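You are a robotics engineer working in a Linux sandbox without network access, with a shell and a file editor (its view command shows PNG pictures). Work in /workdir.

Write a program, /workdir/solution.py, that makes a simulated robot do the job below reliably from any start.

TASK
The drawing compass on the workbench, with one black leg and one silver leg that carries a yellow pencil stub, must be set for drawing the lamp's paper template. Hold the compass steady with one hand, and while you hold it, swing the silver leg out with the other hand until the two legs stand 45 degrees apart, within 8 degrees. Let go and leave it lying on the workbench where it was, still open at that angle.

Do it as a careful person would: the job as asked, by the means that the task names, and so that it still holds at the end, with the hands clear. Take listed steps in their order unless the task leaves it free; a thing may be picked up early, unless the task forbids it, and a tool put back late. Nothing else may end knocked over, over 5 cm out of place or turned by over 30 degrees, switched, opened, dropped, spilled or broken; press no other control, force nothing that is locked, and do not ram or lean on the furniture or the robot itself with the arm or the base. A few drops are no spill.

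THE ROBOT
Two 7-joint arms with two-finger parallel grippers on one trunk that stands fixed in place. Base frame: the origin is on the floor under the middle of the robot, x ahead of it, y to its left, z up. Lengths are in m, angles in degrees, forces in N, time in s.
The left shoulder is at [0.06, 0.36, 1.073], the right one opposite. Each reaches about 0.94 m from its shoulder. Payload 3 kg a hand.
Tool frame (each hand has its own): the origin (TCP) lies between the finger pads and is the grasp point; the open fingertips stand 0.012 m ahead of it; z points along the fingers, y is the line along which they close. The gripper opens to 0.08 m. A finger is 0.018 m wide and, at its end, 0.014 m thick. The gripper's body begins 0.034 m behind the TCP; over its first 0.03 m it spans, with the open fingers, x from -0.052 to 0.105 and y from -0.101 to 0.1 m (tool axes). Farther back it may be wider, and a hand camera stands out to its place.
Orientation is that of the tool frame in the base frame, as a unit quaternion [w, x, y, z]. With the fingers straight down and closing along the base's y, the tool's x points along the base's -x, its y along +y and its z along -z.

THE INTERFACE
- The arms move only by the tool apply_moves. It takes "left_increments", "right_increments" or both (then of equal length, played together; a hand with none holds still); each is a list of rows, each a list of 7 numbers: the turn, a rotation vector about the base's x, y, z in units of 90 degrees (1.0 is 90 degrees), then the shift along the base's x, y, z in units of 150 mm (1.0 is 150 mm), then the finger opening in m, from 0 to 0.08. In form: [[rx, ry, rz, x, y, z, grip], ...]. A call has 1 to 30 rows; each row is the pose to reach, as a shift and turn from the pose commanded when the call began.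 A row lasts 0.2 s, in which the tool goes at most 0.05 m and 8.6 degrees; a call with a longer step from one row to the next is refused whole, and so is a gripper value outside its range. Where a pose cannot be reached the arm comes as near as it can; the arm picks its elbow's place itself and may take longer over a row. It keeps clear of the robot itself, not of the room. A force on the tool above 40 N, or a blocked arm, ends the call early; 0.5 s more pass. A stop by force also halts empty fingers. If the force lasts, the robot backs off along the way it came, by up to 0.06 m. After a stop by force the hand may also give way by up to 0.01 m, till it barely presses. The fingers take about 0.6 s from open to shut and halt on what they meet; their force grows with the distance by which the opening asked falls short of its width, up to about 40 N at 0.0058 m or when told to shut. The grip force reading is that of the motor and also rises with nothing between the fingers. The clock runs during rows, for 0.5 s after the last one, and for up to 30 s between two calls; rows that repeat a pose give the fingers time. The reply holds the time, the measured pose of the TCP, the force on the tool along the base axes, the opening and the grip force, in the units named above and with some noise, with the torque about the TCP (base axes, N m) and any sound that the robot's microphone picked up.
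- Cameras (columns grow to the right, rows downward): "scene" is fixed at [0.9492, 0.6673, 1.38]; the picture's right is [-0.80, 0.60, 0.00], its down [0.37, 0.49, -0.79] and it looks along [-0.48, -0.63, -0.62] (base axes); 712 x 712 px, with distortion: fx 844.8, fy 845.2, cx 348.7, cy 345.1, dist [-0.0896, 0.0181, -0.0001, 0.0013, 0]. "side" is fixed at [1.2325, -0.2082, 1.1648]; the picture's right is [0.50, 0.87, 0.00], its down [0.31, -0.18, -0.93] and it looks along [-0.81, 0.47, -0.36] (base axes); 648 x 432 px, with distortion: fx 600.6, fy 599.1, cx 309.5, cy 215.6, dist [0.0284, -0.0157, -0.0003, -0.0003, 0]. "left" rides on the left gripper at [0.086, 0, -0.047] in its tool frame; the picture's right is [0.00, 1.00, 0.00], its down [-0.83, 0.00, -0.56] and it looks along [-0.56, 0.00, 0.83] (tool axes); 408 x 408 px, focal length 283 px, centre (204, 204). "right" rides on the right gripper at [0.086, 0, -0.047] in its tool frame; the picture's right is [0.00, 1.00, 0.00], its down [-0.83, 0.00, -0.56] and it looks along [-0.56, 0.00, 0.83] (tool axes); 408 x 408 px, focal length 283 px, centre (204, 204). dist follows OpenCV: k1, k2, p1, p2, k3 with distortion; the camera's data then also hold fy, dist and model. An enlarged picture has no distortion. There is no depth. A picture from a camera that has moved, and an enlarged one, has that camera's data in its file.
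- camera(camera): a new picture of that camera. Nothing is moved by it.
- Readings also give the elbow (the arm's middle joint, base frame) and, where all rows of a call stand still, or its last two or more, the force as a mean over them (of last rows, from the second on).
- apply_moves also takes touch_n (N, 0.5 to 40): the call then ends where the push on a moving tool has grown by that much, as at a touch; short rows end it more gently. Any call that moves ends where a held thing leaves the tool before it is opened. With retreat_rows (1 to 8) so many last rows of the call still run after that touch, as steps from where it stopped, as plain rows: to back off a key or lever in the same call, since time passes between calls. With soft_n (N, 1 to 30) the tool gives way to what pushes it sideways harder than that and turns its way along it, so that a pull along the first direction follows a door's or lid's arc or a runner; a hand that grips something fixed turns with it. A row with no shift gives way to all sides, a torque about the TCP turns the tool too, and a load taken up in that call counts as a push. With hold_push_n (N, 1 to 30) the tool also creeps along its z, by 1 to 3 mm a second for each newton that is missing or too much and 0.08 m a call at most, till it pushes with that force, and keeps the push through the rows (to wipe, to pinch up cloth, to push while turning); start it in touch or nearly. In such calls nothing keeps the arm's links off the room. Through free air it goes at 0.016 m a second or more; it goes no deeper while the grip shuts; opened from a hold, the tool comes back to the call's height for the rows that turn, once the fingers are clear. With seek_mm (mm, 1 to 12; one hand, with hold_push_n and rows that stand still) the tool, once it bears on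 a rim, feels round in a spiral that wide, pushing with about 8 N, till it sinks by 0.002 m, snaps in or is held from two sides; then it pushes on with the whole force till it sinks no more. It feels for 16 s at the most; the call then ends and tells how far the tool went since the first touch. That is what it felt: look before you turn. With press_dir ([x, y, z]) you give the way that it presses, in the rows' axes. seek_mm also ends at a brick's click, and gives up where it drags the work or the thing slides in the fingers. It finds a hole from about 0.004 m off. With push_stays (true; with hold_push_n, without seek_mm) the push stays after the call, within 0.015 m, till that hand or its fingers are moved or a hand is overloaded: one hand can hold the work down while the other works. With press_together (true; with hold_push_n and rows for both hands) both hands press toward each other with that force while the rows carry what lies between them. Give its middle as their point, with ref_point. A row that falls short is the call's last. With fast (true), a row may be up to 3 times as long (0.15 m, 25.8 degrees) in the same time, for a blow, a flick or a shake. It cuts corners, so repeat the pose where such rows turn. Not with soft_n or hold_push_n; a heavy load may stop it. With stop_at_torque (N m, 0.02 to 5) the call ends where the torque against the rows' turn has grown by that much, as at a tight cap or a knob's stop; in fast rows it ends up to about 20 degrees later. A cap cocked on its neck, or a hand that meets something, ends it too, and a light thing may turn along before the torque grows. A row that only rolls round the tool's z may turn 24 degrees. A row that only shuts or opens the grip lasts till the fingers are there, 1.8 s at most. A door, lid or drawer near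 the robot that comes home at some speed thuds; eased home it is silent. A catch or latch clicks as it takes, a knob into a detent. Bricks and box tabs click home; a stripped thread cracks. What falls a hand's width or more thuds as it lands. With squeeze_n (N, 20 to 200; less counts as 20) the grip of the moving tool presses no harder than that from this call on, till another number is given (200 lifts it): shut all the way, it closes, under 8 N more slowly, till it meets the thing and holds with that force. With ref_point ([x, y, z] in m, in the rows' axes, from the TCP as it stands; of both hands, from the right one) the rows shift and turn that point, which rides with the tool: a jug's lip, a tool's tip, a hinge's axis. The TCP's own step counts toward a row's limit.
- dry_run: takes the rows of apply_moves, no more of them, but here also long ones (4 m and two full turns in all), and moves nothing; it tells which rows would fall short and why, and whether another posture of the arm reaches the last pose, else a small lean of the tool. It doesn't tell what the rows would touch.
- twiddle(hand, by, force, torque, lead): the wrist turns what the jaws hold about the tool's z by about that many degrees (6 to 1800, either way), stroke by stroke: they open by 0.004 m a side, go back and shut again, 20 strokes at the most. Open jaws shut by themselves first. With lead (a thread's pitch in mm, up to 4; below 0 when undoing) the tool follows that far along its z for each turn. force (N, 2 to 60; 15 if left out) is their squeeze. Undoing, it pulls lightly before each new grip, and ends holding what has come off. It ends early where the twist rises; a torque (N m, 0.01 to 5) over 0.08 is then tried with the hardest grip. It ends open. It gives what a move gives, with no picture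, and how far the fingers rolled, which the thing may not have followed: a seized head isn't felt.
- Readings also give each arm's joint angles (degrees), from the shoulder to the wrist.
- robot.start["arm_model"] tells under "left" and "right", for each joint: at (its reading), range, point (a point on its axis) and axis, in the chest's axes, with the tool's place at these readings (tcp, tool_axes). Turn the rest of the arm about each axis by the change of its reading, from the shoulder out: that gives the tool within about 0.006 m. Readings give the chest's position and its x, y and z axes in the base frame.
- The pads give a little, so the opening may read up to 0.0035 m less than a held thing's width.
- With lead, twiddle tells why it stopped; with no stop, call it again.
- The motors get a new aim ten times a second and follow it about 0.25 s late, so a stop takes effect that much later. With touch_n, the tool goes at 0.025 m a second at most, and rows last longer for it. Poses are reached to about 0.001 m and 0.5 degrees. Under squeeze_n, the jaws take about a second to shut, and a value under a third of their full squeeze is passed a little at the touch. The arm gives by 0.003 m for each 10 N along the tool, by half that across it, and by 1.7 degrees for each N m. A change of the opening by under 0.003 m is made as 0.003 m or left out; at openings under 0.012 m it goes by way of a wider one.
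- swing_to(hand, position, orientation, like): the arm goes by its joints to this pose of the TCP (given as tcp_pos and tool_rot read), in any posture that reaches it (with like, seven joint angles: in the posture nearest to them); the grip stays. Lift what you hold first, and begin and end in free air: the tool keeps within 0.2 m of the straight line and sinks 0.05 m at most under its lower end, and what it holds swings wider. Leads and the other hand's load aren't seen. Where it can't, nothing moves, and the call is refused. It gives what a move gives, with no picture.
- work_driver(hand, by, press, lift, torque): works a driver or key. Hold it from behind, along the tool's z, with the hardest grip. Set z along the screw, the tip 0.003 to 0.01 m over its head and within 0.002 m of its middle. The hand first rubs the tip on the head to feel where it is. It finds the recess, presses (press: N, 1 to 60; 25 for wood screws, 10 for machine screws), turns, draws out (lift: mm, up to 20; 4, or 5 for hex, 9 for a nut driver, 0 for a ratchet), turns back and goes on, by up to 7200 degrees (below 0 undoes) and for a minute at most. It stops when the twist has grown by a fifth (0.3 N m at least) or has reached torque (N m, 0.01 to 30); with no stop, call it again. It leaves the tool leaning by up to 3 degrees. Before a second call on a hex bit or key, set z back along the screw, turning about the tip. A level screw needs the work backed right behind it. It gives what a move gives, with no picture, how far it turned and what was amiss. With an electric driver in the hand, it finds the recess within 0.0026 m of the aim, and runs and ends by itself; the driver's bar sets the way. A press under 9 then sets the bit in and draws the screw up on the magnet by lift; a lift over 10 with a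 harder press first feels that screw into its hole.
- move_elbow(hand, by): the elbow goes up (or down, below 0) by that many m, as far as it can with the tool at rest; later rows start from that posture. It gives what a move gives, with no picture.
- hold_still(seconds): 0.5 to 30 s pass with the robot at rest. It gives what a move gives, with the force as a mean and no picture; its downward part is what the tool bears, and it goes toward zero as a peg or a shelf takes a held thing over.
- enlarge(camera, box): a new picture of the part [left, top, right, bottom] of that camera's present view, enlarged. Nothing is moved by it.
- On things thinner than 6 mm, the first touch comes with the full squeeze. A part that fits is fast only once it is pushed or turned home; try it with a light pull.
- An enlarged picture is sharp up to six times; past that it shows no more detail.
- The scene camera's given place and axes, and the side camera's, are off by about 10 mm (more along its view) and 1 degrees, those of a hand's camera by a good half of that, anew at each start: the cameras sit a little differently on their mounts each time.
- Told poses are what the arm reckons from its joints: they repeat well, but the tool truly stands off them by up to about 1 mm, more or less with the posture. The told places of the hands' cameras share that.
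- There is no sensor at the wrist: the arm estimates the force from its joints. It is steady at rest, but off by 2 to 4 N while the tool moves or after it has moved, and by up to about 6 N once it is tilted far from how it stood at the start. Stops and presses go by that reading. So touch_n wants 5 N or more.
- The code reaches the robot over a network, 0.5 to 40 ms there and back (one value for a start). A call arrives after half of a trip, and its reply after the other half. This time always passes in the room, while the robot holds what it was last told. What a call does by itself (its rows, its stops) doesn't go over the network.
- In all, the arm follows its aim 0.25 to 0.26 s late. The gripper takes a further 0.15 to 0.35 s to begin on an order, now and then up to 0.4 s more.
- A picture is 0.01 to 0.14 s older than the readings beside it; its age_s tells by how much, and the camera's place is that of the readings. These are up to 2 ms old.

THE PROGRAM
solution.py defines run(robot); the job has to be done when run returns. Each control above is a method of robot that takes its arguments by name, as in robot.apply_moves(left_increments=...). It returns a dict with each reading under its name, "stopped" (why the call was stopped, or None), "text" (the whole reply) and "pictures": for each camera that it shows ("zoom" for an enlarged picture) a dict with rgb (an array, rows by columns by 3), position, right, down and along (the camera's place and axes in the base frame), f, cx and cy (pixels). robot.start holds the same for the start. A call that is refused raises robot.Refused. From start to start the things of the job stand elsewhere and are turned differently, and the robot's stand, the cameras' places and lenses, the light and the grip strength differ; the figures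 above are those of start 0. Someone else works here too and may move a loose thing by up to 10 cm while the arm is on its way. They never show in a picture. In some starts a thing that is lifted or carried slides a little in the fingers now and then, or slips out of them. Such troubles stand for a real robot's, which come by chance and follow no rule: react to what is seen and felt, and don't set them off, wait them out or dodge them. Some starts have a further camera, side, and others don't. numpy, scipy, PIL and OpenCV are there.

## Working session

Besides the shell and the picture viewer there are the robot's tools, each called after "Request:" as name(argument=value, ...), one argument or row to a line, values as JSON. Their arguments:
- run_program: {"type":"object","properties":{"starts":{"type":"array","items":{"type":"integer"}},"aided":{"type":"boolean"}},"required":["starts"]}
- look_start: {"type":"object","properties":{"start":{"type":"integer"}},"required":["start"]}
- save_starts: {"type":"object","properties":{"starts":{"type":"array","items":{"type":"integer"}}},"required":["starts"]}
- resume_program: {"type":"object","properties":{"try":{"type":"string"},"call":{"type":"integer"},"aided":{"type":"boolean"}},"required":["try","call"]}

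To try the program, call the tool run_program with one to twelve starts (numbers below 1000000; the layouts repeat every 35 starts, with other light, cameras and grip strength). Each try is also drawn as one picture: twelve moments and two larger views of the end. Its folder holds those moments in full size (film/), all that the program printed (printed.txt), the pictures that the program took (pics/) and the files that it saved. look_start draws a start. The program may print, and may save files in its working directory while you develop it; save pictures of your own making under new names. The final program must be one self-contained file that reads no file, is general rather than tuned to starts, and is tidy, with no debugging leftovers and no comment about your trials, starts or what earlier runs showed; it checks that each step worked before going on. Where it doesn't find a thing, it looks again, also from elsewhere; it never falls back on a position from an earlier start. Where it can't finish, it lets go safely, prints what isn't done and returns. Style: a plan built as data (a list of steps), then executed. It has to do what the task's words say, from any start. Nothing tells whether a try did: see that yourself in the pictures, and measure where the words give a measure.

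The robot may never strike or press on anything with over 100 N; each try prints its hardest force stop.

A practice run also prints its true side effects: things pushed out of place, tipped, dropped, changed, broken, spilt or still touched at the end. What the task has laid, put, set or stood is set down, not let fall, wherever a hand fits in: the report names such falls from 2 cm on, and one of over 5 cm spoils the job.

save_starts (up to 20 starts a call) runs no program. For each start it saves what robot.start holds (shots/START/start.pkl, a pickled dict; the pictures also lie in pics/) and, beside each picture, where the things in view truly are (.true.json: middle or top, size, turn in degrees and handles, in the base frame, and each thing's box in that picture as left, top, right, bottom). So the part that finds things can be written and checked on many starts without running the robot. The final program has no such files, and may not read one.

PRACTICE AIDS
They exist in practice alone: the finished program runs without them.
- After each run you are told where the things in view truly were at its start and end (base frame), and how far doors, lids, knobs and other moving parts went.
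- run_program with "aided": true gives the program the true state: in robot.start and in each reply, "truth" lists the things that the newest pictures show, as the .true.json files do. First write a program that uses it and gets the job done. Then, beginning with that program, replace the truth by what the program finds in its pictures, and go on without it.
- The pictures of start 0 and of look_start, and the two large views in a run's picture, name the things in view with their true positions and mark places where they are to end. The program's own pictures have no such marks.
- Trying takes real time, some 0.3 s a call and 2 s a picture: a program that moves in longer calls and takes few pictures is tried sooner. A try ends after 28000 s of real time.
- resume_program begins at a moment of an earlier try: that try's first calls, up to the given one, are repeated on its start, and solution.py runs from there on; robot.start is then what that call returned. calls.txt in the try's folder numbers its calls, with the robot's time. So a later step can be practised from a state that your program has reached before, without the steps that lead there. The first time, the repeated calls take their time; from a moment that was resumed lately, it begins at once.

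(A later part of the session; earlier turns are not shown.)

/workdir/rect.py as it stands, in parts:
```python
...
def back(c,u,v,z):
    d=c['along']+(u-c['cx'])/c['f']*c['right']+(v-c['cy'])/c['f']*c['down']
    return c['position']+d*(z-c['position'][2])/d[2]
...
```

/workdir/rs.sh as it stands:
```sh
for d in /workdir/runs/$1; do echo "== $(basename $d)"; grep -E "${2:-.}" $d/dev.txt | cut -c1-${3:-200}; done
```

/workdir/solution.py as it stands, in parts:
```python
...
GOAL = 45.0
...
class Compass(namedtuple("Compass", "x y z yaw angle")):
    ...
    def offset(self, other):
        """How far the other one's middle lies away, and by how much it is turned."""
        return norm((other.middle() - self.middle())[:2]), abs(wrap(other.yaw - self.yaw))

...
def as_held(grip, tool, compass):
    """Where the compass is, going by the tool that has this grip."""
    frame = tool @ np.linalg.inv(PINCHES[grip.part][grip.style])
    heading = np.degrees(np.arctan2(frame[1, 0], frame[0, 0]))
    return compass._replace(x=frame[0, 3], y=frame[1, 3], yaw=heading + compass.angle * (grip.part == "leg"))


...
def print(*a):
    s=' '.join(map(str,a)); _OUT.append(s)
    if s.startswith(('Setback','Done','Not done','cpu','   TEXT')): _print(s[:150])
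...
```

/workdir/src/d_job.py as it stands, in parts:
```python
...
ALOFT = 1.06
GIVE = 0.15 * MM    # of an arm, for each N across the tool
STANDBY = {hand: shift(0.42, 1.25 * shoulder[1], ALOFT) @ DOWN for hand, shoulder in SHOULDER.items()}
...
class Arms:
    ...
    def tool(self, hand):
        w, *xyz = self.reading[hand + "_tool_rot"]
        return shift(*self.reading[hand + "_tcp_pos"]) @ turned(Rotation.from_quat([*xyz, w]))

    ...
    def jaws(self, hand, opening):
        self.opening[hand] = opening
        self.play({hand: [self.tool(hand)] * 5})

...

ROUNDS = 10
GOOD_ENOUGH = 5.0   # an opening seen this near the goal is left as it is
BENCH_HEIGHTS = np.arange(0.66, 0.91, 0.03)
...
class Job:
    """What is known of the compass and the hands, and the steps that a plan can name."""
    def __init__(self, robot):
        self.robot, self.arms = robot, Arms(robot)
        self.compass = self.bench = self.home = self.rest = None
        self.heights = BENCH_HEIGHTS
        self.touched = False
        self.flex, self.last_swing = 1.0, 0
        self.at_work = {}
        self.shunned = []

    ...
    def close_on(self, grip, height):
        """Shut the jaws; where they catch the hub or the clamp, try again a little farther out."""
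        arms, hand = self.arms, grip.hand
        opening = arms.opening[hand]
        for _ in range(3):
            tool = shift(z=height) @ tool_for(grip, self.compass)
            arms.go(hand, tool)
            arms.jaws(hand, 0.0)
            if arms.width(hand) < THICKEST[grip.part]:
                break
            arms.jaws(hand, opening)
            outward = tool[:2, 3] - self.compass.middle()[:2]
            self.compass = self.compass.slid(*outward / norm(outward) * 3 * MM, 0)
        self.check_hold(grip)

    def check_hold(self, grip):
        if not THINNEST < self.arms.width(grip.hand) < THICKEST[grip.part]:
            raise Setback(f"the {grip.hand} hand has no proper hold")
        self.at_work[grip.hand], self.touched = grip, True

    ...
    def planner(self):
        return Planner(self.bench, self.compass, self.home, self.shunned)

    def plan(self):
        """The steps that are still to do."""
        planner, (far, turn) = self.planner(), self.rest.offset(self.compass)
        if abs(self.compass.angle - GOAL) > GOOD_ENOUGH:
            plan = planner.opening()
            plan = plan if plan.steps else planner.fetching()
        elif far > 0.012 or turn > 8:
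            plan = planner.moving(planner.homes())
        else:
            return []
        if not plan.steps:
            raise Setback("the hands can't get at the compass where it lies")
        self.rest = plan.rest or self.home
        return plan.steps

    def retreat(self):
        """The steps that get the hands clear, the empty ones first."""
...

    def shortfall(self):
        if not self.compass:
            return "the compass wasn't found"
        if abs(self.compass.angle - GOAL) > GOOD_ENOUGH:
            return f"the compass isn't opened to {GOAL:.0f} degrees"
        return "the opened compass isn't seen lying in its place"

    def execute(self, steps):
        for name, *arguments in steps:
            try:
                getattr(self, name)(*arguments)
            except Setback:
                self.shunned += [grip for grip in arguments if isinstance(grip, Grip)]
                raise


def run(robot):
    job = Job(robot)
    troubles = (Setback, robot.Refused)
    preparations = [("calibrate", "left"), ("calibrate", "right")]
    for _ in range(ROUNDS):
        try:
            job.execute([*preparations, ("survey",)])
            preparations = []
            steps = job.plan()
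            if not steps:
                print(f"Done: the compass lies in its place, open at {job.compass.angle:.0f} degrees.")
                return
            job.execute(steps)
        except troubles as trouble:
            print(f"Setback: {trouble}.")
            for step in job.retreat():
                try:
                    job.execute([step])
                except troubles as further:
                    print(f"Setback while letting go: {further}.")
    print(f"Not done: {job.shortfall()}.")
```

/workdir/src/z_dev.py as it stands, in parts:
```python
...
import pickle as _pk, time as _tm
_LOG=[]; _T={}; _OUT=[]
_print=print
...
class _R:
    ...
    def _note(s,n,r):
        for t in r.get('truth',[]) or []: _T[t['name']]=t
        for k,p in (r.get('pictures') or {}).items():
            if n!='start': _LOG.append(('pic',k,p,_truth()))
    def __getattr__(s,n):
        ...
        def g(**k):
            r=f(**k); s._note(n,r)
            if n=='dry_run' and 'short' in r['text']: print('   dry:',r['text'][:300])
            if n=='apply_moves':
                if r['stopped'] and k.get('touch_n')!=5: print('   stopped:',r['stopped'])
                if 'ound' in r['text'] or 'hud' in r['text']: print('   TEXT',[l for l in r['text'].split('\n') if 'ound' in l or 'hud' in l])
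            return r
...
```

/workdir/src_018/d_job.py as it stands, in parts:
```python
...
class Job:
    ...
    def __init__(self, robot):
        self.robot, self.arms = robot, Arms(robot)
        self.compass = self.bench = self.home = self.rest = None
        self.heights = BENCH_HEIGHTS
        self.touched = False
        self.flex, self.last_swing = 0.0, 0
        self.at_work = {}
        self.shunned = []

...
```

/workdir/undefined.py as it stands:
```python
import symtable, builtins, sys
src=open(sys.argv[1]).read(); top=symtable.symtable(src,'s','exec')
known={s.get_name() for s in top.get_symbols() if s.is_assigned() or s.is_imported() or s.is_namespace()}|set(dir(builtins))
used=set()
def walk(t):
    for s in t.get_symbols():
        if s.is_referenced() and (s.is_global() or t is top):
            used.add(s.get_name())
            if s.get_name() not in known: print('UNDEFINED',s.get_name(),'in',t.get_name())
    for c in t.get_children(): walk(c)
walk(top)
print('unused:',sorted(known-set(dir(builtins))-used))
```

```bash
cd /workdir && sh rs.sh '039_*' 'seat |lead|Setback|leave ' 190
```

```text
== 039_start461
  seat r:body:out14 pad=[-1.1, 1.0] F=3.0,4.0 t=87.9 w=0.0059,0.0056 g=29.7,28.7 Mz=0.07,-0.03 true=(0.642 0.133 137 12) err=[-2.7, 1.0, 0.6, 1.3, -0.3]
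    lead 11.7 pad=[-1.7, 0.5] F=13.0,12.0 t=89.4 w=0.0059,0.0056 g=29.0,29.0 Mz=-0.04,-0.1 true=(0.645 0.128 137 12) err=[-6.9, 1.2, 0.6, 1.3, -0.3]
    lead 23.7 pad=[-1.6, 2.2] F=14.0,13.0 t=91.5 w=0.0066,0.0066 g=29.0,29.3 Mz=0.55,-0.49 true=(0.651 0.133 131 14) err=[-4.4, 12.1, 0.6, 7.3, 9.3]
    lead 35.0 pad=[-1.6, 1.8] F=17.0,17.0 t=93.7 w=0.0073,0.0066 g=28.7,28.6 Mz=0.64,-0.43 true=(0.651 0.130 132 24) err=[-0.3, 19.1, 0.6, 6.3, 11.4]
    lead 43.0 pad=[-1.4, 1.7] F=16.0,16.0 t=95.8 w=0.007,0.0063 g=28.8,28.8 Mz=0.63,-0.37 true=(0.649 0.130 133 34) err=[2.0, 18.9, 0.6, 5.3, 9.5]
    lead 51.0 pad=[-1.0, 1.8] F=13.0,16.0 t=98.0 w=0.0066,0.0059 g=29.1,28.9 Mz=0.51,-0.45 true=(0.647 0.130 134 44) err=[4.0, 18.5, 0.6, 4.3, 7.3]
    lead 54.6 pad=[-1.2, 1.4] F=13.0,14.0 t=100.1 w=0.0066,0.0056 g=28.9,29.0 Mz=0.66,-0.36 true=(0.646 0.129 135 48) err=[5.3, 17.0, 0.6, 3.3, 6.1]
Setback: the left hand fell short.
  leave right pad=None F=1.0,2.0 t=114.3 w=0.0059,0.0241 g=29.0,0.1 Mz=-0.04,0.06 true=(0.647 0.132 139 48) err=[1.7, 2.1, 0.6, 5.4, 6.1]
  leave left pad=None F=1.0,1.0 t=123.7 w=0.0241,0.0241 g=0.0,0.0 Mz=0.13,0.05 true=(0.647 0.132 139 48) err=[1.7, 2.1, 0.6, 5.4, 6.1]
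  leave left pad=None F=2.0,1.0 t=169.2 w=0.0238,0.0241 g=0.1,0.1 Mz=-0.02,0.07 true=(0.776 0.169 165 48) err=[0.1, -3.9, 0.8, -0.0, -0.6]
== 039_start604
  seat l:body:out14 pad=[-1.0, 0.3] F=3.0,2.0 t=88.3 w=0.0054,0.006 g=28.0,28.0 Mz=-0.03,0.06 true=(0.819 0.050 -78 12) err=[-1.4, -3.1, 0.8, 0.8, -0.3]
    lead 11.6 pad=[-1.0, 0.1] F=10.0,11.0 t=89.9 w=0.0052,0.006 g=27.8,28.0 Mz=-0.11,-0.04 true=(0.820 0.055 -78 12) err=[-6.5, -3.2, 0.8, 0.8, -0.3]
    lead 23.6 pad=[-1.0, 1.8] F=10.0,10.0 t=92.1 w=0.0064,0.0068 g=28.3,27.9 Mz=-0.7,0.51 true=(0.812 0.054 -84 13) err=[-3.9, 7.6, 0.8, 6.8, 10.9]
    lead 34.9 pad=[-0.6, 2.3] F=13.0,15.0 t=94.3 w=0.0064,0.0078 g=28.5,27.9 Mz=-0.56,0.55 true=(0.813 0.056 -84 21) err=[0.3, 14.7, 0.8, 6.8, 14.1]
    lead 42.9 pad=[-1.1, 1.9] F=13.0,14.0 t=96.5 w=0.0064,0.008 g=28.5,27.7 Mz=-0.41,0.52 true=(0.814 0.055 -84 29) err=[1.8, 14.4, 0.8, 6.8, 13.7]
    lead 50.9 pad=[-0.6, 2.1] F=12.0,14.0 t=98.7 w=0.0064,0.0076 g=27.4,27.8 Mz=-0.46,0.46 true=(0.814 0.055 -84 38) err=[4.5, 14.6, 0.8, 6.8, 13.2]
    lead 57.6 pad=[-1.2, 1.5] F=12.0,12.0 t=100.8 w=0.006,0.0076 g=28.6,27.8 Mz=-0.49,0.62 true=(0.816 0.054 -83 46) err=[5.9, 13.5, 0.8, 5.8, 11.5]
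    lead 46.7 pad=[-1.3, 0.9] F=6.0,5.0 t=103.0 w=0.0052,0.006 g=27.7,28.3 Mz=-0.21,-0.26 true=(0.814 0.046 -80 46) err=[-3.7, 0.3, 0.8, 2.8, 0.4]
  leave right pad=[-1.2, -0.3] F=3.0,1.0 t=113.1 w=0.0052,0.024 g=28.0,0.0 Mz=0.08,0.02 true=(0.819 0.049 -78 46) err=[-2.4, -2.9, 0.8, 0.8, 0.3]
  leave left pad=None F=1.0,1.0 t=127.7 w=0.0242,0.024 g=0.1,0.1 Mz=0.0,0.0 true=(0.880 0.073 -40 46) err=[-2.4, -2.5, 0.8, 1.7, 0.3]
== 039_start614
  seat l:body:out14 pad=[-1.7, -0.0] F=3.0,3.0 t=81.8 w=0.0055,0.006 g=33.6,34.3 Mz=0.03,0.08 true=(0.760 0.130 -68 12) err=[-6.5, -1.8, 0.2, 0.0, -0.0]
    lead 12.3 pad=[-1.1, 0.3] F=12.0,14.0 t=83.4 w=0.0055,0.006 g=33.7,33.7 Mz=-0.04,-0.15 true=(0.760 0.136 -68 12) err=[-10.7, -2.0, 0.2, 0.0, -0.1]
    lead 24.3 pad=[-1.3, 0.3] F=13.0,13.0 t=85.5 w=0.0053,0.0062 g=33.5,34.1 Mz=-0.2,0.62 true=(0.760 0.136 -69 21) err=[-7.9, 6.1, 0.2, 1.0, 3.3]
    lead 32.3 pad=[-0.9, 0.5] F=13.0,11.0 t=87.7 w=0.0053,0.0062 g=34.1,33.7 Mz=-0.26,0.49 true=(0.760 0.136 -69 29) err=[-6.0, 6.7, 0.2, 1.0, 2.9]
    lead 40.3 pad=[-1.1, 0.9] F=12.0,12.0 t=89.8 w=0.0053,0.006 g=33.8,34.4 Mz=-0.23,0.4 true=(0.760 0.135 -69 38) err=[-5.2, 7.6, 0.2, 1.0, 2.6]
    lead 48.3 pad=[-1.2, 0.8] F=11.0,10.0 t=91.9 w=0.0053,0.006 g=34.3,33.8 Mz=-0.33,0.59 true=(0.760 0.134 -69 46) err=[-4.4, 8.3, 0.2, 1.0, 2.2]
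    lead 44.1 pad=[-1.4, 0.7] F=3.0,4.0 t=94.1 w=0.0053,0.006 g=34.2,34.1 Mz=-0.02,-0.33 true=(0.758 0.128 -68 46) err=[-7.6, 0.8, 0.2, 0.0, -2.1]
  leave right pad=[-1.0, -0.3] F=2.0,1.0 t=103.5 w=0.005,0.024 g=33.7,0.0 Mz=-0.02,-0.01 true=(0.760 0.130 -68 46) err=[-6.5, -1.8, 0.2, 0.0, -2.1]
  leave left pad=None F=1.0,2.0 t=113.7 w=0.024,0.024 g=0.0,0.0 Mz=0.0,0.0 true=(0.764 0.134 -48 46) err=[-7.0, -3.0, 0.2, -0.2, -2.1]
== 039_start620
  seat r:body:out14 pad=[-1.2, 0.7] F=1.0,3.0 t=88.3 w=0.0058,0.0056 g=28.7,28.9 Mz=0.06,-0.21 true=(0.715 -0.017 136 12) err=[-2.6, -0.1, 0.3, 2.0, -0.3]
    lead 11.7 pad=[-0.9, 0.3] F=14.0,13.0 t=89.9 w=0.0059,0.0056 g=28.8,28.6 Mz=-0.08,-0.25 true=(0.718 -0.022 136 12) err=[-6.8, 0.0, 0.3, 2.0, -0.3]
    lead 23.7 pad=[-0.4, 1.8] F=13.0,14.0 t=92.1 w=0.0062,0.0067 g=29.1,28.9 Mz=0.43,-0.65 true=(0.723 -0.019 131 15) err=[-3.4, 10.4, 0.3, 7.0, 8.9]
    lead 35.4 pad=[-1.5, 2.1] F=16.0,14.0 t=94.2 w=0.0067,0.0065 g=28.8,28.8 Mz=0.83,-0.57 true=(0.722 -0.020 131 25) err=[-0.9, 18.3, 0.3, 7.0, 10.7]
    lead 43.4 pad=[-1.2, 1.4] F=14.0,14.0 t=96.4 w=0.0068,0.0062 g=28.4,29.7 Mz=0.58,-0.53 true=(0.721 -0.021 132 34) err=[1.8, 17.8, 0.3, 6.0, 9.5]
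    lead 51.4 pad=[-0.7, 1.5] F=14.0,14.0 t=98.5 w=0.0064,0.0061 g=29.1,29.1 Mz=0.65,-0.52 true=(0.720 -0.021 133 43) err=[5.3, 17.4, 0.3, 5.0, 8.1]
    lead 55.9 pad=[-0.1, 1.2] F=13.0,14.0 t=100.7 w=0.0064,0.0058 g=28.9,29.1 Mz=0.57,-0.48 true=(0.718 -0.022 134 49) err=[6.6, 16.2, 0.3, 4.0, 7.1]
Setback: the left hand fell short.
  leave right pad=None F=1.0,2.0 t=115.1 w=0.0058,0.0242 g=29.2,0.1 Mz=0.12,-0.15 true=(0.718 -0.019 139 49) err=[0.6, 2.1, 0.3, 6.4, 7.1]
  leave left pad=None F=1.0,0.0 t=124.6 w=0.0238,0.0242 g=0.0,0.1 Mz=0.08,-0.16 true=(0.718 -0.019 139 49) err=[0.6, 2.1, 0.3, 6.4, 7.1]
  leave left pad=None F=1.0,1.0 t=171.2 w=0.0239,0.08 g=0.0,0.1 Mz=0.04,-0.15 true=(0.816 -0.000 155 49) err=[-0.6, 0.3, 0.1, -0.8, -0.4]
== 039_start622
  seat r:body:out14 pad=[-1.3, 0.1] F=3.0,2.0 t=85.3 w=0.006,0.0054 g=30.2,30.1 Mz=-0.04,-0.08 true=(0.704 -0.093 151 12) err=[-3.3, -0.3, -0.1, 0.5, -0.2]
    lead 11.8 pad=[-1.6, 0.2] F=15.0,13.0 t=86.8 w=0.006,0.0057 g=29.9,29.7 Mz=-0.16,-0.14 true=(0.708 -0.097 150 12) err=[-7.1, -0.9, -0.1, 1.5, -0.2]
    lead 23.8 pad=[-1.4, 1.5] F=16.0,13.0 t=89.0 w=0.0063,0.0063 g=30.0,30.3 Mz=0.47,-0.63 true=(0.711 -0.094 146 16) err=[-3.9, 8.6, -0.1, 5.5, 8.1]
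    lead 34.7 pad=[-1.3, 1.8] F=16.0,14.0 t=91.1 w=0.0066,0.0063 g=30.0,30.2 Mz=0.58,-0.54 true=(0.711 -0.095 146 25) err=[-1.0, 15.1, -0.1, 5.5, 9.7]
    lead 42.7 pad=[-1.1, 1.7] F=16.0,13.0 t=93.3 w=0.0063,0.0057 g=29.5,29.6 Mz=0.63,-0.52 true=(0.709 -0.097 148 35) err=[1.2, 15.1, -0.1, 3.5, 7.3]
    lead 50.7 pad=[-1.2, 0.5] F=14.0,12.0 t=95.4 w=0.0063,0.0057 g=30.2,30.2 Mz=0.49,-0.47 true=(0.708 -0.097 148 44) err=[3.7, 13.8, -0.1, 3.5, 6.8]
    lead 54.2 pad=[-1.1, 0.5] F=13.0,12.0 t=97.6 w=0.0063,0.0057 g=30.5,29.7 Mz=0.57,-0.46 true=(0.708 -0.097 148 48) err=[4.8, 13.7, -0.1, 3.5, 6.7]
    lead 45.0 pad=[-1.5, 0.2] F=2.0,1.0 t=99.7 w=0.006,0.0054 g=29.8,30.2 Mz=-0.44,-0.07 true=(0.704 -0.093 152 48) err=[-3.7, 0.7, -0.1, -0.5, -2.5]
  leave right pad=None F=2.0,1.0 t=112.0 w=0.0057,0.0243 g=29.7,0.1 Mz=-0.06,-0.16 true=(0.707 -0.093 153 48) err=[-0.6, 3.4, -0.1, -1.5, -2.5]
  leave left pad=None F=3.0,2.0 t=124.5 w=0.0237,0.0243 g=0.0,0.0 Mz=-0.18,-0.17 true=(0.706 -0.092 -167 48) err=[-0.1, 3.3, -0.1, -1.8, -2.5]
== 039_start83
  seat l:body:out14 pad=[0.2, -0.8] F=3.0,3.0 t=82.2 w=0.0055,0.0058 g=29.3,29.0 Mz=0.02,0.23 true=(0.771 -0.044 -101 12) err=[-1.8, -1.3, 1.2, -1.1, -0.0]
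    lead 12.0 pad=[-0.4, -0.9] F=13.0,14.0 t=83.8 w=0.0055,0.0058 g=29.0,29.2 Mz=0.01,0.45 true=(0.774 -0.039 -101 12) err=[-6.1, -1.0, 1.2, -1.1, -0.0]
    lead 24.0 pad=[-0.2, 0.7] F=14.0,14.0 t=85.9 w=0.0058,0.007 g=28.8,29.0 Mz=-0.52,0.84 true=(0.769 -0.037 -105 15) err=[-2.8, 10.0, 1.2, 2.9, 9.4]
    lead 32.3 pad=[-0.4, 0.4] F=15.0,14.0 t=88.0 w=0.0058,0.007 g=28.9,29.3 Mz=-0.45,0.7 true=(0.771 -0.037 -104 23) err=[-1.0, 10.8, 1.2, 1.9, 9.6]
    lead 40.3 pad=[0.1, 0.8] F=15.0,15.0 t=90.2 w=0.0058,0.0067 g=28.4,29.1 Mz=-0.35,0.92 true=(0.771 -0.037 -104 32) err=[0.8, 11.5, 1.2, 1.9, 8.5]
    lead 48.3 pad=[0.2, 1.2] F=14.0,13.0 t=92.3 w=0.0058,0.0064 g=29.0,28.9 Mz=-0.28,0.72 true=(0.771 -0.038 -104 41) err=[1.7, 11.6, 1.2, 1.9, 7.5]
    lead 51.6 pad=[-0.5, 1.0] F=14.0,13.0 t=94.5 w=0.0058,0.0064 g=29.3,29.6 Mz=-0.26,0.75 true=(0.771 -0.039 -104 44) err=[1.6, 11.4, 1.2, 1.9, 7.1]
    lead 45.0 pad=[0.3, -0.2] F=2.0,3.0 t=96.6 w=0.0055,0.0058 g=29.0,28.9 Mz=-0.08,0.27 true=(0.768 -0.044 -102 44) err=[-3.2, 0.4, 1.2, -0.1, 0.5]
  leave left pad=None F=0.0,1.0 t=106.2 w=0.0235,0.0058 g=0.1,29.6 Mz=0.03,0.25 true=(0.766 -0.044 -102 44) err=[-3.6, 2.4, 1.2, -0.1, 0.5]
  leave right pad=None F=1.0,2.0 t=118.1 w=0.0235,0.0238 g=0.0,0.0 Mz=-0.18,0.04 true=(0.767 -0.045 -132 44) err=[-3.1, 2.7, 1.2, 0.0, 0.5]
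```

```bash
cd /workdir && sed -i 's/^GIVE = 0.15 \* MM    # of an arm, for each N across the tool/GIVE = 0.3 * MM     # of an arm, for each N on the tool/' src/d_job.py && grep -n "^GIVE" src/d_job.py && python3 - <<'EOF'
p='src/z_dev.py'; s=open(p).read()
s=s.replace("            r=f(**k); s._note(n,r)","            if _SQ and n=='apply_moves': k['squeeze_n']=_SQ\n            r=f(**k); s._note(n,r)")
s=s.replace("_LOG=[]; _T={}","_SQ=None; _LOG=[]; _T={}")
open(p,'w').write(s)
EOF
sh mk.sh && echo "_SQ=22" >> solution.py && python3 undefined.py solution.py
```

```text
6:GIVE = 0.3 * MM     # of an arm, for each N on the tool
unused: ['_', 'pinch']
```

Request:
run_program(
  starts=[604,461,620,83],
  aided=true,
)

```text
start 604: the program ran to its end; ended at 144 s after 70 calls; force stops 0; side effects: none; picture: runs/040_start604/film.png
truly, at the start (base frame, m): drawing compass middle [0.872, 0.078, 0.786], turned -39.0 degrees; compass leg middle [0.869, 0.049, 0.786], turned to 12.0 degrees (shut 0.0, open 75.0)
truly, at the end (base frame, m): drawing compass middle [0.881, 0.072, 0.786], turned -40.0 degrees; compass leg middle [0.839, 0.034, 0.786], turned to 44.5 degrees (shut 0.0, open 75.0)
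truly, parts that move: compass leg turns from 0 (shut) to 75 (open) degrees: 12 at the start, 11.9 to 44.5 on the way, 44.5 at the end
Done: the compass lies in its place, open at 46 degrees.
cpu 29

start 461: the program ran to its end; ended at 147 s after 74 calls; force stops 0; side effects: none; picture: runs/040_start461/film.png
truly, at the start (base frame, m): drawing compass middle [0.784, 0.172, 0.786], turned 157.0 degrees; compass leg middle [0.78, 0.2, 0.786], turned to 12.0 degrees (shut 0.0, open 75.0); teaspoon middle [0.93, -0.115, 0.787], turned -8.0 degrees; paper sheet middle [0.955, -0.35, 0.78], its own corners [[0.847, -0.203, 0.78], [0.853, -0.5, 0.78], [1.063, -0.497, 0.78], [1.057, -0.2, 0.78]], 100% lying open
truly, at the end (base frame, m): drawing compass middle [0.787, 0.174, 0.786], turned 168.0 degrees; compass leg middle [0.813, 0.23, 0.786], turned to 49.8 degrees (shut 0.0, open 75.0)
truly, parts that move: compass leg turns from 0 (shut) to 75 (open) degrees: 12 at the start, 12 to 49.8 on the way, 49.8 at the end
Done: the compass lies in its place, open at 50 degrees.
cpu 30

start 620: the program ran to its end; ended at 177 s after 85 calls; force stops 0; side effects: none; picture: runs/040_start620/film.png
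truly, at the start (base frame, m): drawing compass middle [0.819, -0.004, 0.786], turned 145.0 degrees; compass leg middle [0.82, 0.025, 0.786], turned to 12.0 degrees (shut 0.0, open 75.0)
truly, at the end (base frame, m): drawing compass middle [0.819, 0.0, 0.786], turned 156.0 degrees; compass leg middle [0.856, 0.049, 0.786], turned to 50.0 degrees (shut 0.0, open 75.0)
truly, parts that move: compass leg turns from 0 (shut) to 75 (open) degrees: 12 at the start, 12 to 50 on the way, 50 at the end
Setback: the compass isn't where it should be.
Done: the compass lies in its place, open at 50 degrees.
cpu 36

start 83: the program ran to its end; ended at 135 s after 70 calls; force stops 0; side effects: none; picture: runs/040_start83/film.png
truly, at the start (base frame, m): drawing compass middle [0.772, -0.044, 0.786], turned -132.0 degrees; compass leg middle [0.744, -0.039, 0.786], turned to 12.0 degrees (shut 0.0, open 75.0)
truly, at the end (base frame, m): drawing compass middle [0.765, -0.047, 0.786], turned -132.0 degrees; compass leg middle [0.729, -0.003, 0.786], turned to 44.4 degrees (shut 0.0, open 75.0)
truly, parts that move: compass leg turns from 0 (shut) to 75 (open) degrees: 12 at the start, 11.9 to 44.4 on the way, 44.4 at the end
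Done: the compass lies in its place, open at 45 degrees.
cpu 28
```

```bash
cd /workdir && sh rs.sh '040_*' 'seat |lead|Setback' 190
```

```text
== 040_start461
  seat r:body:out14 pad=[-1.5, 1.3] F=3.0,3.0 t=89.9 w=0.0059,0.0056 g=26.2,25.4 Mz=-0.06,-0.13 true=(0.640 0.133 137 12) err=[-3.2, 0.7, 0.3, 1.1, -0.2]
    lead 11.8 pad=[-1.3, 0.9] F=14.0,12.0 t=91.4 w=0.0059,0.0056 g=26.5,24.6 Mz=-0.2,-0.12 true=(0.645 0.129 136 12) err=[-6.7, 1.5, 0.3, 2.1, -0.3]
    lead 23.8 pad=[-1.1, 3.0] F=13.0,13.0 t=93.5 w=0.0063,0.007 g=27.6,29.1 Mz=0.41,-0.56 true=(0.651 0.133 130 14) err=[-4.4, 12.5, 0.3, 8.1, 10.2]
    lead 35.8 pad=[-0.7, 2.6] F=17.0,18.0 t=95.7 w=0.007,0.007 g=28.5,29.5 Mz=0.66,-0.39 true=(0.651 0.130 130 23) err=[-0.2, 20.6, 0.3, 8.1, 12.9]
    lead 43.8 pad=[-0.7, 2.3] F=17.0,17.0 t=97.8 w=0.0066,0.007 g=28.6,28.3 Mz=0.53,-0.37 true=(0.649 0.130 131 32) err=[2.4, 20.5, 0.3, 7.1, 11.9]
    lead 51.8 pad=[-1.3, 2.7] F=15.0,18.0 t=100.0 w=0.0066,0.0066 g=28.3,27.8 Mz=0.73,-0.42 true=(0.648 0.130 132 42) err=[4.3, 20.5, 0.3, 6.1, 10.2]
    lead 58.3 pad=[-0.8, 2.2] F=17.0,17.0 t=102.1 w=0.0063,0.0066 g=27.3,27.5 Mz=0.62,-0.44 true=(0.647 0.130 132 50) err=[6.5, 19.0, 0.3, 6.1, 8.6]
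    lead 45.0 pad=[-1.1, 0.2] F=3.0,3.0 t=104.2 w=0.0063,0.0056 g=27.4,24.7 Mz=-0.46,0.17 true=(0.639 0.132 138 50) err=[-4.0, 0.1, 0.3, 0.1, -4.8]
== 040_start604
  seat l:body:out14 pad=[-1.5, 0.5] F=4.0,3.0 t=88.9 w=0.0056,0.006 g=27.7,26.8 Mz=-0.03,-0.12 true=(0.819 0.047 -78 12) err=[-4.0, -2.0, 0.5, 0.8, -0.2]
    lead 11.7 pad=[-1.2, -0.3] F=11.0,12.0 t=90.4 w=0.0054,0.006 g=27.2,27.0 Mz=0.06,-0.02 true=(0.821 0.053 -78 12) err=[-8.3, -3.3, 0.5, 0.8, -0.3]
    lead 23.7 pad=[-0.9, 1.2] F=12.0,12.0 t=92.6 w=0.0064,0.0068 g=27.7,28.4 Mz=-0.56,0.43 true=(0.813 0.052 -84 13) err=[-5.6, 7.3, 0.5, 6.8, 10.4]
    lead 34.2 pad=[-1.4, 1.4] F=14.0,15.0 t=94.8 w=0.0064,0.0076 g=27.9,27.8 Mz=-0.52,0.55 true=(0.814 0.053 -84 22) err=[-2.8, 12.6, 0.5, 6.8, 12.6]
    lead 42.2 pad=[-0.8, 1.7] F=14.0,14.0 t=97.0 w=0.0064,0.0076 g=27.9,28.3 Mz=-0.54,0.49 true=(0.814 0.053 -84 30) err=[-0.4, 13.2, 0.5, 6.8, 12.3]
    lead 50.2 pad=[-0.4, 1.0] F=13.0,14.0 t=99.1 w=0.006,0.0072 g=28.2,27.6 Mz=-0.61,0.53 true=(0.816 0.053 -83 39) err=[2.2, 12.5, 0.5, 5.8, 10.9]
    lead 54.2 pad=[-1.4, 1.0] F=12.0,12.0 t=101.3 w=0.006,0.007 g=28.2,27.8 Mz=-0.67,0.68 true=(0.817 0.051 -82 44) err=[2.2, 12.2, 0.5, 4.8, 9.8]
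    lead 45.0 pad=[-1.0, 0.2] F=5.0,4.0 t=103.5 w=0.0052,0.0062 g=27.0,26.5 Mz=-0.15,-0.24 true=(0.815 0.044 -80 44) err=[-5.5, 0.1, 0.5, 2.8, 0.5]
== 040_start620
  seat r:body:out14 pad=[-1.2, 0.4] F=1.0,3.0 t=90.0 w=0.006,0.0056 g=23.9,26.7 Mz=0.18,-0.17 true=(0.714 -0.018 137 12) err=[-2.3, 0.3, 0.4, 1.0, -0.3]
    lead 11.7 pad=[-1.5, 0.2] F=14.0,14.0 t=91.6 w=0.0061,0.0056 g=23.6,26.9 Mz=-0.08,-0.29 true=(0.718 -0.022 136 12) err=[-6.5, 0.4, 0.4, 2.0, -0.4]
    lead 23.7 pad=[-0.6, 1.7] F=13.0,13.0 t=93.7 w=0.0065,0.0068 g=25.1,29.3 Mz=0.7,-0.63 true=(0.723 -0.019 131 15) err=[-3.1, 10.9, 0.4, 7.0, 9.1]
    lead 35.7 pad=[-1.0, 2.2] F=16.0,16.0 t=95.9 w=0.0073,0.0068 g=27.6,28.8 Mz=0.77,-0.55 true=(0.723 -0.021 131 24) err=[0.9, 19.4, 0.4, 7.0, 12.1]
    lead 43.7 pad=[-0.7, 2.0] F=15.0,16.0 t=98.1 w=0.0071,0.0066 g=27.2,28.8 Mz=0.63,-0.48 true=(0.722 -0.022 132 33) err=[3.4, 19.2, 0.4, 6.0, 10.5]
    lead 51.7 pad=[-1.2, 2.0] F=16.0,15.0 t=100.2 w=0.007,0.0064 g=27.0,28.9 Mz=0.63,-0.51 true=(0.720 -0.021 133 42) err=[5.5, 18.8, 0.4, 5.0, 9.2]
    lead 57.4 pad=[-1.1, 1.3] F=16.0,15.0 t=102.4 w=0.0068,0.0061 g=26.7,28.7 Mz=0.64,-0.5 true=(0.718 -0.022 134 50) err=[7.4, 17.4, 0.4, 4.0, 7.5]
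    lead 46.3 pad=[-0.5, 0.3] F=2.0,3.0 t=104.5 w=0.0062,0.0055 g=24.5,26.6 Mz=-0.27,0.06 true=(0.714 -0.019 138 50) err=[-2.3, 0.3, 0.4, -0.0, -3.7]
Setback: the compass isn't where it should be.
== 040_start83
  seat l:body:out14 pad=[-0.4, -0.2] F=4.0,3.0 t=83.2 w=0.0055,0.0061 g=27.2,24.7 Mz=0.04,0.28 true=(0.770 -0.046 -101 12) err=[-3.4, -0.5, 0.9, -1.1, 0.2]
    lead 12.2 pad=[0.4, -1.0] F=12.0,13.0 t=84.7 w=0.0055,0.0061 g=27.3,24.9 Mz=0.11,0.38 true=(0.774 -0.040 -101 12) err=[-6.5, -0.9, 0.9, -1.1, 0.3]
    lead 24.2 pad=[0.0, 0.6] F=13.0,13.0 t=86.8 w=0.0058,0.0072 g=28.0,28.6 Mz=-0.39,0.68 true=(0.770 -0.039 -104 15) err=[-4.0, 9.9, 0.9, 1.9, 9.5]
    lead 32.5 pad=[0.0, 0.2] F=13.0,13.0 t=89.0 w=0.0058,0.0072 g=28.5,28.9 Mz=-0.39,0.57 true=(0.771 -0.039 -104 23) err=[-2.4, 10.6, 0.9, 1.9, 9.3]
    lead 40.5 pad=[0.2, 0.7] F=14.0,13.0 t=91.1 w=0.0058,0.007 g=28.4,27.8 Mz=-0.37,0.75 true=(0.771 -0.039 -104 32) err=[-0.5, 11.2, 0.9, 1.9, 8.6]
    lead 48.5 pad=[0.2, 0.9] F=13.0,14.0 t=93.2 w=0.0058,0.0067 g=28.4,27.6 Mz=-0.45,0.8 true=(0.771 -0.040 -104 41) err=[0.4, 11.4, 0.9, 1.9, 7.8]
    lead 51.6 pad=[0.8, 0.9] F=13.0,14.0 t=95.4 w=0.0058,0.0067 g=28.0,26.7 Mz=-0.53,0.7 true=(0.771 -0.040 -104 44) err=[1.1, 11.5, 0.9, 1.9, 7.3]
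    lead 45.0 pad=[0.5, 0.0] F=4.0,4.0 t=97.5 w=0.0055,0.0058 g=27.8,25.0 Mz=-0.09,0.2 true=(0.767 -0.046 -102 44) err=[-4.8, 1.2, 0.9, -0.1, 0.6]
```

```bash
cd /workdir && cut -c1-260 runs/040_start620/dev.txt | tail -22
```

```text
    lead 43.7 pad=[-0.7, 2.0] F=15.0,16.0 t=98.1 w=0.0071,0.0066 g=27.2,28.8 Mz=0.63,-0.48 true=(0.722 -0.022 132 33) err=[3.4, 19.2, 0.4, 6.0, 10.5]
    lead 51.7 pad=[-1.2, 2.0] F=16.0,15.0 t=100.2 w=0.007,0.0064 g=27.0,28.9 Mz=0.63,-0.51 true=(0.720 -0.021 133 42) err=[5.5, 18.8, 0.4, 5.0, 9.2]
    lead 57.4 pad=[-1.1, 1.3] F=16.0,15.0 t=102.4 w=0.0068,0.0061 g=26.7,28.7 Mz=0.64,-0.5 true=(0.718 -0.022 134 50) err=[7.4, 17.4, 0.4, 4.0, 7.5]
    lead 46.3 pad=[-0.5, 0.3] F=2.0,3.0 t=104.5 w=0.0062,0.0055 g=24.5,26.6 Mz=-0.27,0.06 true=(0.714 -0.019 138 50) err=[-2.3, 0.3, 0.4, -0.0, -3.7]
  secure r:body:out14 l:leg:out19 pad=[-0.5, 0.3] F=2.0,3.0 t=104.5 w=0.0062,0.0055 g=24.5,26.6 Mz=-0.27,0.06 true=(0.714 -0.019 138 50) err=[-2.3, 0.3, 0.4, -0.0, -3.7]
  leave right pad=None F=1.0,1.0 t=116.4 w=0.006,0.0235 g=23.8,0.1 Mz=0.24,-0.1 true=(0.717 -0.020 140 50) err=[0.8, 3.0, 0.4, -2.0, -3.7]
  slide (0.817 -0.000 154 45) l:leg:out19 pad=None F=0.0,1.0 t=121.8 w=0.006,0.0235 g=24.0,0.0 Mz=-0.08,-0.12 true=(0.819 -0.000 156 50) err=[1.8, 2.5, 0.4, -1.8, -3.7]
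  leave left pad=None F=1.0,1.0 t=131.0 w=0.024,0.0235 g=0.0,0.0 Mz=0.06,-0.02 true=(0.819 -0.000 156 50) err=[1.8, 2.5, 0.4, -1.8, -3.7]
    find 3 0.66 [3.8, -4.4, 0.5, 1.1, 1.2]
    fit 1 score 0.74 guess [3.8, -4.4, 0.5, 1.1, 1.2] -> [-1.1, -10.2, -8.9, 0.9, -0.1]
survey (0.820 0.006 157 51) err [1.4, -7.3, -4.2, 1.0, 0.6] edge 0.632 0.03 inside 0.218 things 8260 t 147.8
plan [('take', 'l:leg:out19'), ('slide', '(0.720 0.006 127 51)', 'l:leg:out19'), ('take', 'r:body:out14'), ('seat', 'r:body:out14'), ('swing', 'l:leg:out19'), ('secure', 'r:body:out14', 'l:leg:out19'), ('leave', 'right'), ('slide', '(0.817 -0.000 154 45)', 'l:
    fit 1 score 0.64 guess [1.4, -7.3, -4.2, 1.0, 0.6] -> [-12.3, 8.2, -4.2, 0.5, -0.6]
Setback: the compass isn't where it should be.
retreat [('leave', 'left')]
  leave left pad=None F=3.0,1.0 t=159.7 w=0.024,0.0797 g=0.0,0.1 Mz=0.05,-0.08 true=(0.819 -0.000 156 50) err=[1.4, -7.3, -4.2, 1.0, 0.6]
    find 3 0.67 [-2.9, -5.5, -0.3, 0.6, -0.7]
    fit 1 score 0.92 guess [-2.9, -5.5, -0.3, 0.6, -0.7] -> [-2.5, -3.8, -1.0, 0.9, 0.0]
survey (0.823 0.002 157 50) err [-2.7, -4.6, -0.6, 0.7, -0.3] edge 0.644 0.0 inside 0.208 things 9076 t 176.7
plan []
Done: the compass lies in its place, open at 50 degrees.
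cpu 36
```

```bash
cd /workdir && python3 - <<'EOF'
p='src/d_job.py'; s=open(p).read()
s=s.replace('''        arms.jaws(hand, 0.0)
        self.check_hold(grip)

    def lead''','''        arms.jaws(hand, 0.0)
        self.check_hold(grip)
        self.compass = as_held(grip, arms.tool(hand), self.compass)

    def lead''')
s=s.replace("self.flex, self.last_swing = 1.0, 0","self.flex, self.last_swing = 0.0, 0")
s=s.replace('''    def plan(self):
        """The steps that are still to do."""
        planner, (far, turn) = self.planner(), self.rest.offset(self.compass)
        if abs(self.compass.angle - GOAL) > GOOD_ENOUGH:
''','''    def is_set(self):
        return abs(self.compass.angle - GOAL) <= GOOD_ENOUGH

    def plan(self, tidy_only):
        """The steps that are still to do; with tidy_only, just those that put the compass back."""
        planner, (far, turn) = self.planner(), self.rest.offset(self.compass)
        if not (self.is_set() or tidy_only):
''')
old=s[s.index("    def shortfall(self):"):s.index("    def execute(self, steps):")]
new='''    def report(self, in_place):
        if not self.compass:
            return "Not done: the compass wasn't found."
        verdict = "Done" if in_place and self.is_set() else "Not done"
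        place = "lies in its place" if in_place else "may not be back in its place"
        return f"{verdict}: the compass {place}, open at {self.compass.angle:.0f} degrees of the {GOAL:.0f} wanted."

'''
s=s.replace(old,new)
old=s[s.index("def run(robot):"):]
new='''def run(robot):
    job = Job(robot)
    troubles = (Setback, robot.Refused)
    preparations = [("calibrate", "left"), ("calibrate", "right")]
    for number in range(ROUNDS + TIDYING_ROUNDS):
        try:
            job.execute([*preparations, ("survey",)])
            preparations = []
            steps = job.plan(tidy_only=number >= ROUNDS)
            if not steps:
                print(job.report(in_place=True))
                return
            job.execute(steps)
        except troubles as trouble:
            print(f"Setback: {trouble}.")
            for step in job.retreat():
                try:
                    job.execute([step])
                except troubles as further:
                    print(f"Setback while letting go: {further}.")
    print(job.report(in_place=False))
'''
s=s.replace(old,new)
s=s.replace("ROUNDS = 10\n","ROUNDS, TIDYING_ROUNDS = 9, 3\n")
open(p,'w').write(s)
EOF
sh mk.sh && python3 undefined.py solution.py
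```

```text
unused: ['_', 'pinch']
```

Request:
run_program(
  starts=[640,641,642,643,644,645,646,647,648,649,650,651],
  aided=true,
)

```text
start 640: the program ran to its end; ended at 135 s after 70 calls; force stops 0; side effects: none; picture: runs/041_start640/film.png
truly, at the start (base frame, m): drawing compass middle [0.701, 0.287, 0.786], turned 7.0 degrees; compass leg middle [0.719, 0.265, 0.786], turned to 12.0 degrees (shut 0.0, open 75.0)
truly, at the end (base frame, m): drawing compass middle [0.705, 0.29, 0.786], turned 9.0 degrees; compass leg middle [0.703, 0.231, 0.786], turned to 47.1 degrees (shut 0.0, open 75.0)
truly, parts that move: compass leg turns from 0 (shut) to 75 (open) degrees: 12 at the start, 12 to 47.1 on the way, 47.1 at the end
Done: the compass lies in its place, open at 47 degrees of the 45 wanted.
cpu 32

start 641: the program ran to its end; ended at 144 s after 70 calls; force stops 0; side effects: none; picture: runs/041_start641/film.png
truly, at the start (base frame, m): drawing compass middle [0.773, 0.11, 0.786], turned -171.0 degrees; compass leg middle [0.755, 0.131, 0.786], turned to 12.0 degrees (shut 0.0, open 75.0)
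truly, at the end (base frame, m): drawing compass middle [0.777, 0.111, 0.786], turned -169.0 degrees; compass leg middle [0.776, 0.169, 0.786], turned to 45.7 degrees (shut 0.0, open 75.0)
truly, parts that move: compass leg turns from 0 (shut) to 75 (open) degrees: 12 at the start, 12 to 45.7 on the way, 45.7 at the end
Done: the compass lies in its place, open at 46 degrees of the 45 wanted.
cpu 32

start 642: the program ran to its end; ended at 138 s after 69 calls; force stops 0; side effects: none; picture: runs/041_start642/film.png
truly, at the start (base frame, m): drawing compass middle [0.723, -0.108, 0.786], turned 7.0 degrees; compass leg middle [0.741, -0.13, 0.786], turned to 12.0 degrees (shut 0.0, open 75.0)
truly, at the end (base frame, m): drawing compass middle [0.726, -0.105, 0.786], turned 4.0 degrees; compass leg middle [0.72, -0.163, 0.786], turned to 46.2 degrees (shut 0.0, open 75.0)
truly, parts that move: compass leg turns from 0 (shut) to 75 (open) degrees: 12 at the start, 12 to 46.2 on the way, 46.2 at the end
Done: the compass lies in its place, open at 46 degrees of the 45 wanted.
cpu 31

start 643: the program ran to its end; ended at 136 s after 70 calls; force stops 0; side effects: none; picture: runs/041_start643/film.png
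truly, at the start (base frame, m): drawing compass middle [0.772, -0.044, 0.786], turned -132.0 degrees; compass leg middle [0.744, -0.039, 0.786], turned to 12.0 degrees (shut 0.0, open 75.0)
truly, at the end (base frame, m): drawing compass middle [0.767, -0.044, 0.786], turned -134.0 degrees; compass leg middle [0.733, 0.0, 0.786], turned to 43.9 degrees (shut 0.0, open 75.0)
truly, parts that move: compass leg turns from 0 (shut) to 75 (open) degrees: 12 at the start, 11.9 to 43.9 on the way, 43.9 at the end
Done: the compass lies in its place, open at 45 degrees of the 45 wanted.
cpu 32

start 644: the program ran to its end; ended at 135 s after 68 calls; force stops 0; side effects: none; picture: runs/041_start644/film.png
truly, at the start (base frame, m): drawing compass middle [0.668, 0.113, 0.786], turned -172.0 degrees; compass leg middle [0.65, 0.135, 0.786], turned to 12.0 degrees (shut 0.0, open 75.0)
truly, at the end (base frame, m): drawing compass middle [0.67, 0.113, 0.786], turned -170.0 degrees; compass leg middle [0.671, 0.171, 0.786], turned to 46.4 degrees (shut 0.0, open 75.0)
truly, parts that move: compass leg turns from 0 (shut) to 75 (open) degrees: 12 at the start, 12 to 46.4 on the way, 46.4 at the end
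Done: the compass lies in its place, open at 47 degrees of the 45 wanted.
cpu 32

start 645: the program ran to its end; ended at 131 s after 66 calls; force stops 0; side effects: none; picture: runs/041_start645/film.png
truly, at the start (base frame, m): drawing compass middle [0.706, -0.105, 0.786], turned 142.0 degrees; compass leg middle [0.709, -0.077, 0.786], turned to 12.0 degrees (shut 0.0, open 75.0)
truly, at the end (base frame, m): drawing compass middle [0.703, -0.101, 0.786], turned 142.0 degrees; compass leg middle [0.747, -0.063, 0.786], turned to 46.5 degrees (shut 0.0, open 75.0)
truly, parts that move: compass leg turns from 0 (shut) to 75 (open) degrees: 12 at the start, 11.8 to 46.5 on the way, 46.5 at the end
Done: the compass lies in its place, open at 47 degrees of the 45 wanted.
cpu 31

start 646: the program ran to its end; ended at 149 s after 70 calls; force stops 0; side effects: none; picture: runs/041_start646/film.png
truly, at the start (base frame, m): drawing compass middle [0.871, -0.038, 0.786], turned -12.0 degrees; compass leg middle [0.881, -0.065, 0.786], turned to 12.0 degrees (shut 0.0, open 75.0); pencil middle [0.838, -0.535, 0.784], turned 4.0 degrees
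truly, at the end (base frame, m): drawing compass middle [0.878, -0.034, 0.786], turned -13.0 degrees; compass leg middle [0.858, -0.086, 0.786], turned to 43.2 degrees (shut 0.0, open 75.0)
truly, parts that move: compass leg turns from 0 (shut) to 75 (open) degrees: 12 at the start, 12 to 43.2 on the way, 43.2 at the end
Done: the compass lies in its place, open at 44 degrees of the 45 wanted.
cpu 33

start 647: the program ran to its end; ended at 138 s after 79 calls; force stops 0; side effects: none; picture: runs/041_start647/film.png
truly, at the start (base frame, m): drawing compass middle [0.692, -0.067, 0.786], turned -179.0 degrees; compass leg middle [0.677, -0.043, 0.786], turned to 12.0 degrees (shut 0.0, open 75.0)
truly, at the end (base frame, m): drawing compass middle [0.695, -0.063, 0.786], turned -179.0 degrees; compass leg middle [0.702, -0.008, 0.786], turned to 43.4 degrees (shut 0.0, open 75.0)
truly, parts that move: compass leg turns from 0 (shut) to 75 (open) degrees: 12 at the start, 11.9 to 43.4 on the way, 43.4 at the end
Done: the compass lies in its place, open at 43 degrees of the 45 wanted.
cpu 32

start 648: the program ran to its end; ended at 151 s after 71 calls; force stops 0; side effects: none; picture: runs/041_start648/film.png
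truly, at the start (base frame, m): drawing compass middle [0.763, -0.098, 0.786], turned 52.0 degrees; compass leg middle [0.791, -0.101, 0.786], turned to 12.0 degrees (shut 0.0, open 75.0)
truly, at the end (base frame, m): drawing compass middle [0.763, -0.095, 0.786], turned 52.0 degrees; compass leg middle [0.803, -0.134, 0.786], turned to 42.8 degrees (shut 0.0, open 75.0)
truly, parts that move: compass leg turns from 0 (shut) to 75 (open) degrees: 12 at the start, 12 to 42.8 on the way, 42.8 at the end
Done: the compass lies in its place, open at 43 degrees of the 45 wanted.
cpu 40

start 649: the program ran to its end; ended at 130 s after 68 calls; force stops 0; side effects: none; picture: runs/041_start649/film.png
truly, at the start (base frame, m): drawing compass middle [0.755, 0.136, 0.786], turned -49.0 degrees; compass leg middle [0.746, 0.109, 0.786], turned to 12.0 degrees (shut 0.0, open 75.0); teaspoon middle [0.93, -0.115, 0.787], turned -8.0 degrees; paper sheet middle [0.955, -0.35, 0.78], its own corners [[0.847, -0.204, 0.78], [0.853, -0.5, 0.78], [1.062, -0.497, 0.78], [1.057, -0.2, 0.78]], 100% lying open; eraser middle [1.09, -0.11, 0.786], turned -20.0 degrees; small powder cup middle [0.973, 0.178, 0.796], turned -90.0 degrees
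truly, at the end (base frame, m): drawing compass middle [0.759, 0.135, 0.786], turned -50.0 degrees; compass leg middle [0.71, 0.105, 0.786], turned to 45.2 degrees (shut 0.0, open 75.0)
truly, parts that move: compass leg turns from 0 (shut) to 75 (open) degrees: 12 at the start, 12 to 45.2 on the way, 45.2 at the end
Done: the compass lies in its place, open at 46 degrees of the 45 wanted.
cpu 31

start 650: the program ran to its end; ended at 142 s after 70 calls; force stops 0; side effects: none; picture: runs/041_start650/film.png
truly, at the start (base frame, m): drawing compass middle [0.806, -0.132, 0.786], turned -166.0 degrees; compass leg middle [0.786, -0.112, 0.786], turned to 12.0 degrees (shut 0.0, open 75.0); pencil middle [0.874, -0.585, 0.784], turned 4.0 degrees
truly, at the end (base frame, m): drawing compass middle [0.802, -0.127, 0.786], turned -165.0 degrees; compass leg middle [0.797, -0.069, 0.786], turned to 45.7 degrees (shut 0.0, open 75.0)
truly, parts that move: compass leg turns from 0 (shut) to 75 (open) degrees: 12 at the start, 12 to 45.7 on the way, 45.7 at the end
Done: the compass lies in its place, open at 46 degrees of the 45 wanted.
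cpu 32

start 651: the program ran to its end; ended at 140 s after 70 calls; force stops 0; side effects: none; picture: runs/041_start651/film.png
truly, at the start (base frame, m): drawing compass middle [0.706, 0.168, 0.786], turned -141.0 degrees; compass leg middle [0.679, 0.177, 0.786], turned to 12.0 degrees (shut 0.0, open 75.0); teaspoon middle [0.98, -0.115, 0.787], turned -8.0 degrees
truly, at the end (base frame, m): drawing compass middle [0.703, 0.166, 0.786], turned -141.0 degrees; compass leg middle [0.674, 0.213, 0.786], turned to 43.1 degrees (shut 0.0, open 75.0)
truly, parts that move: compass leg turns from 0 (shut) to 75 (open) degrees: 12 at the start, 11.8 to 43.1 on the way, 43.1 at the end
Done: the compass lies in its place, open at 43 degrees of the 45 wanted.
cpu 32
```

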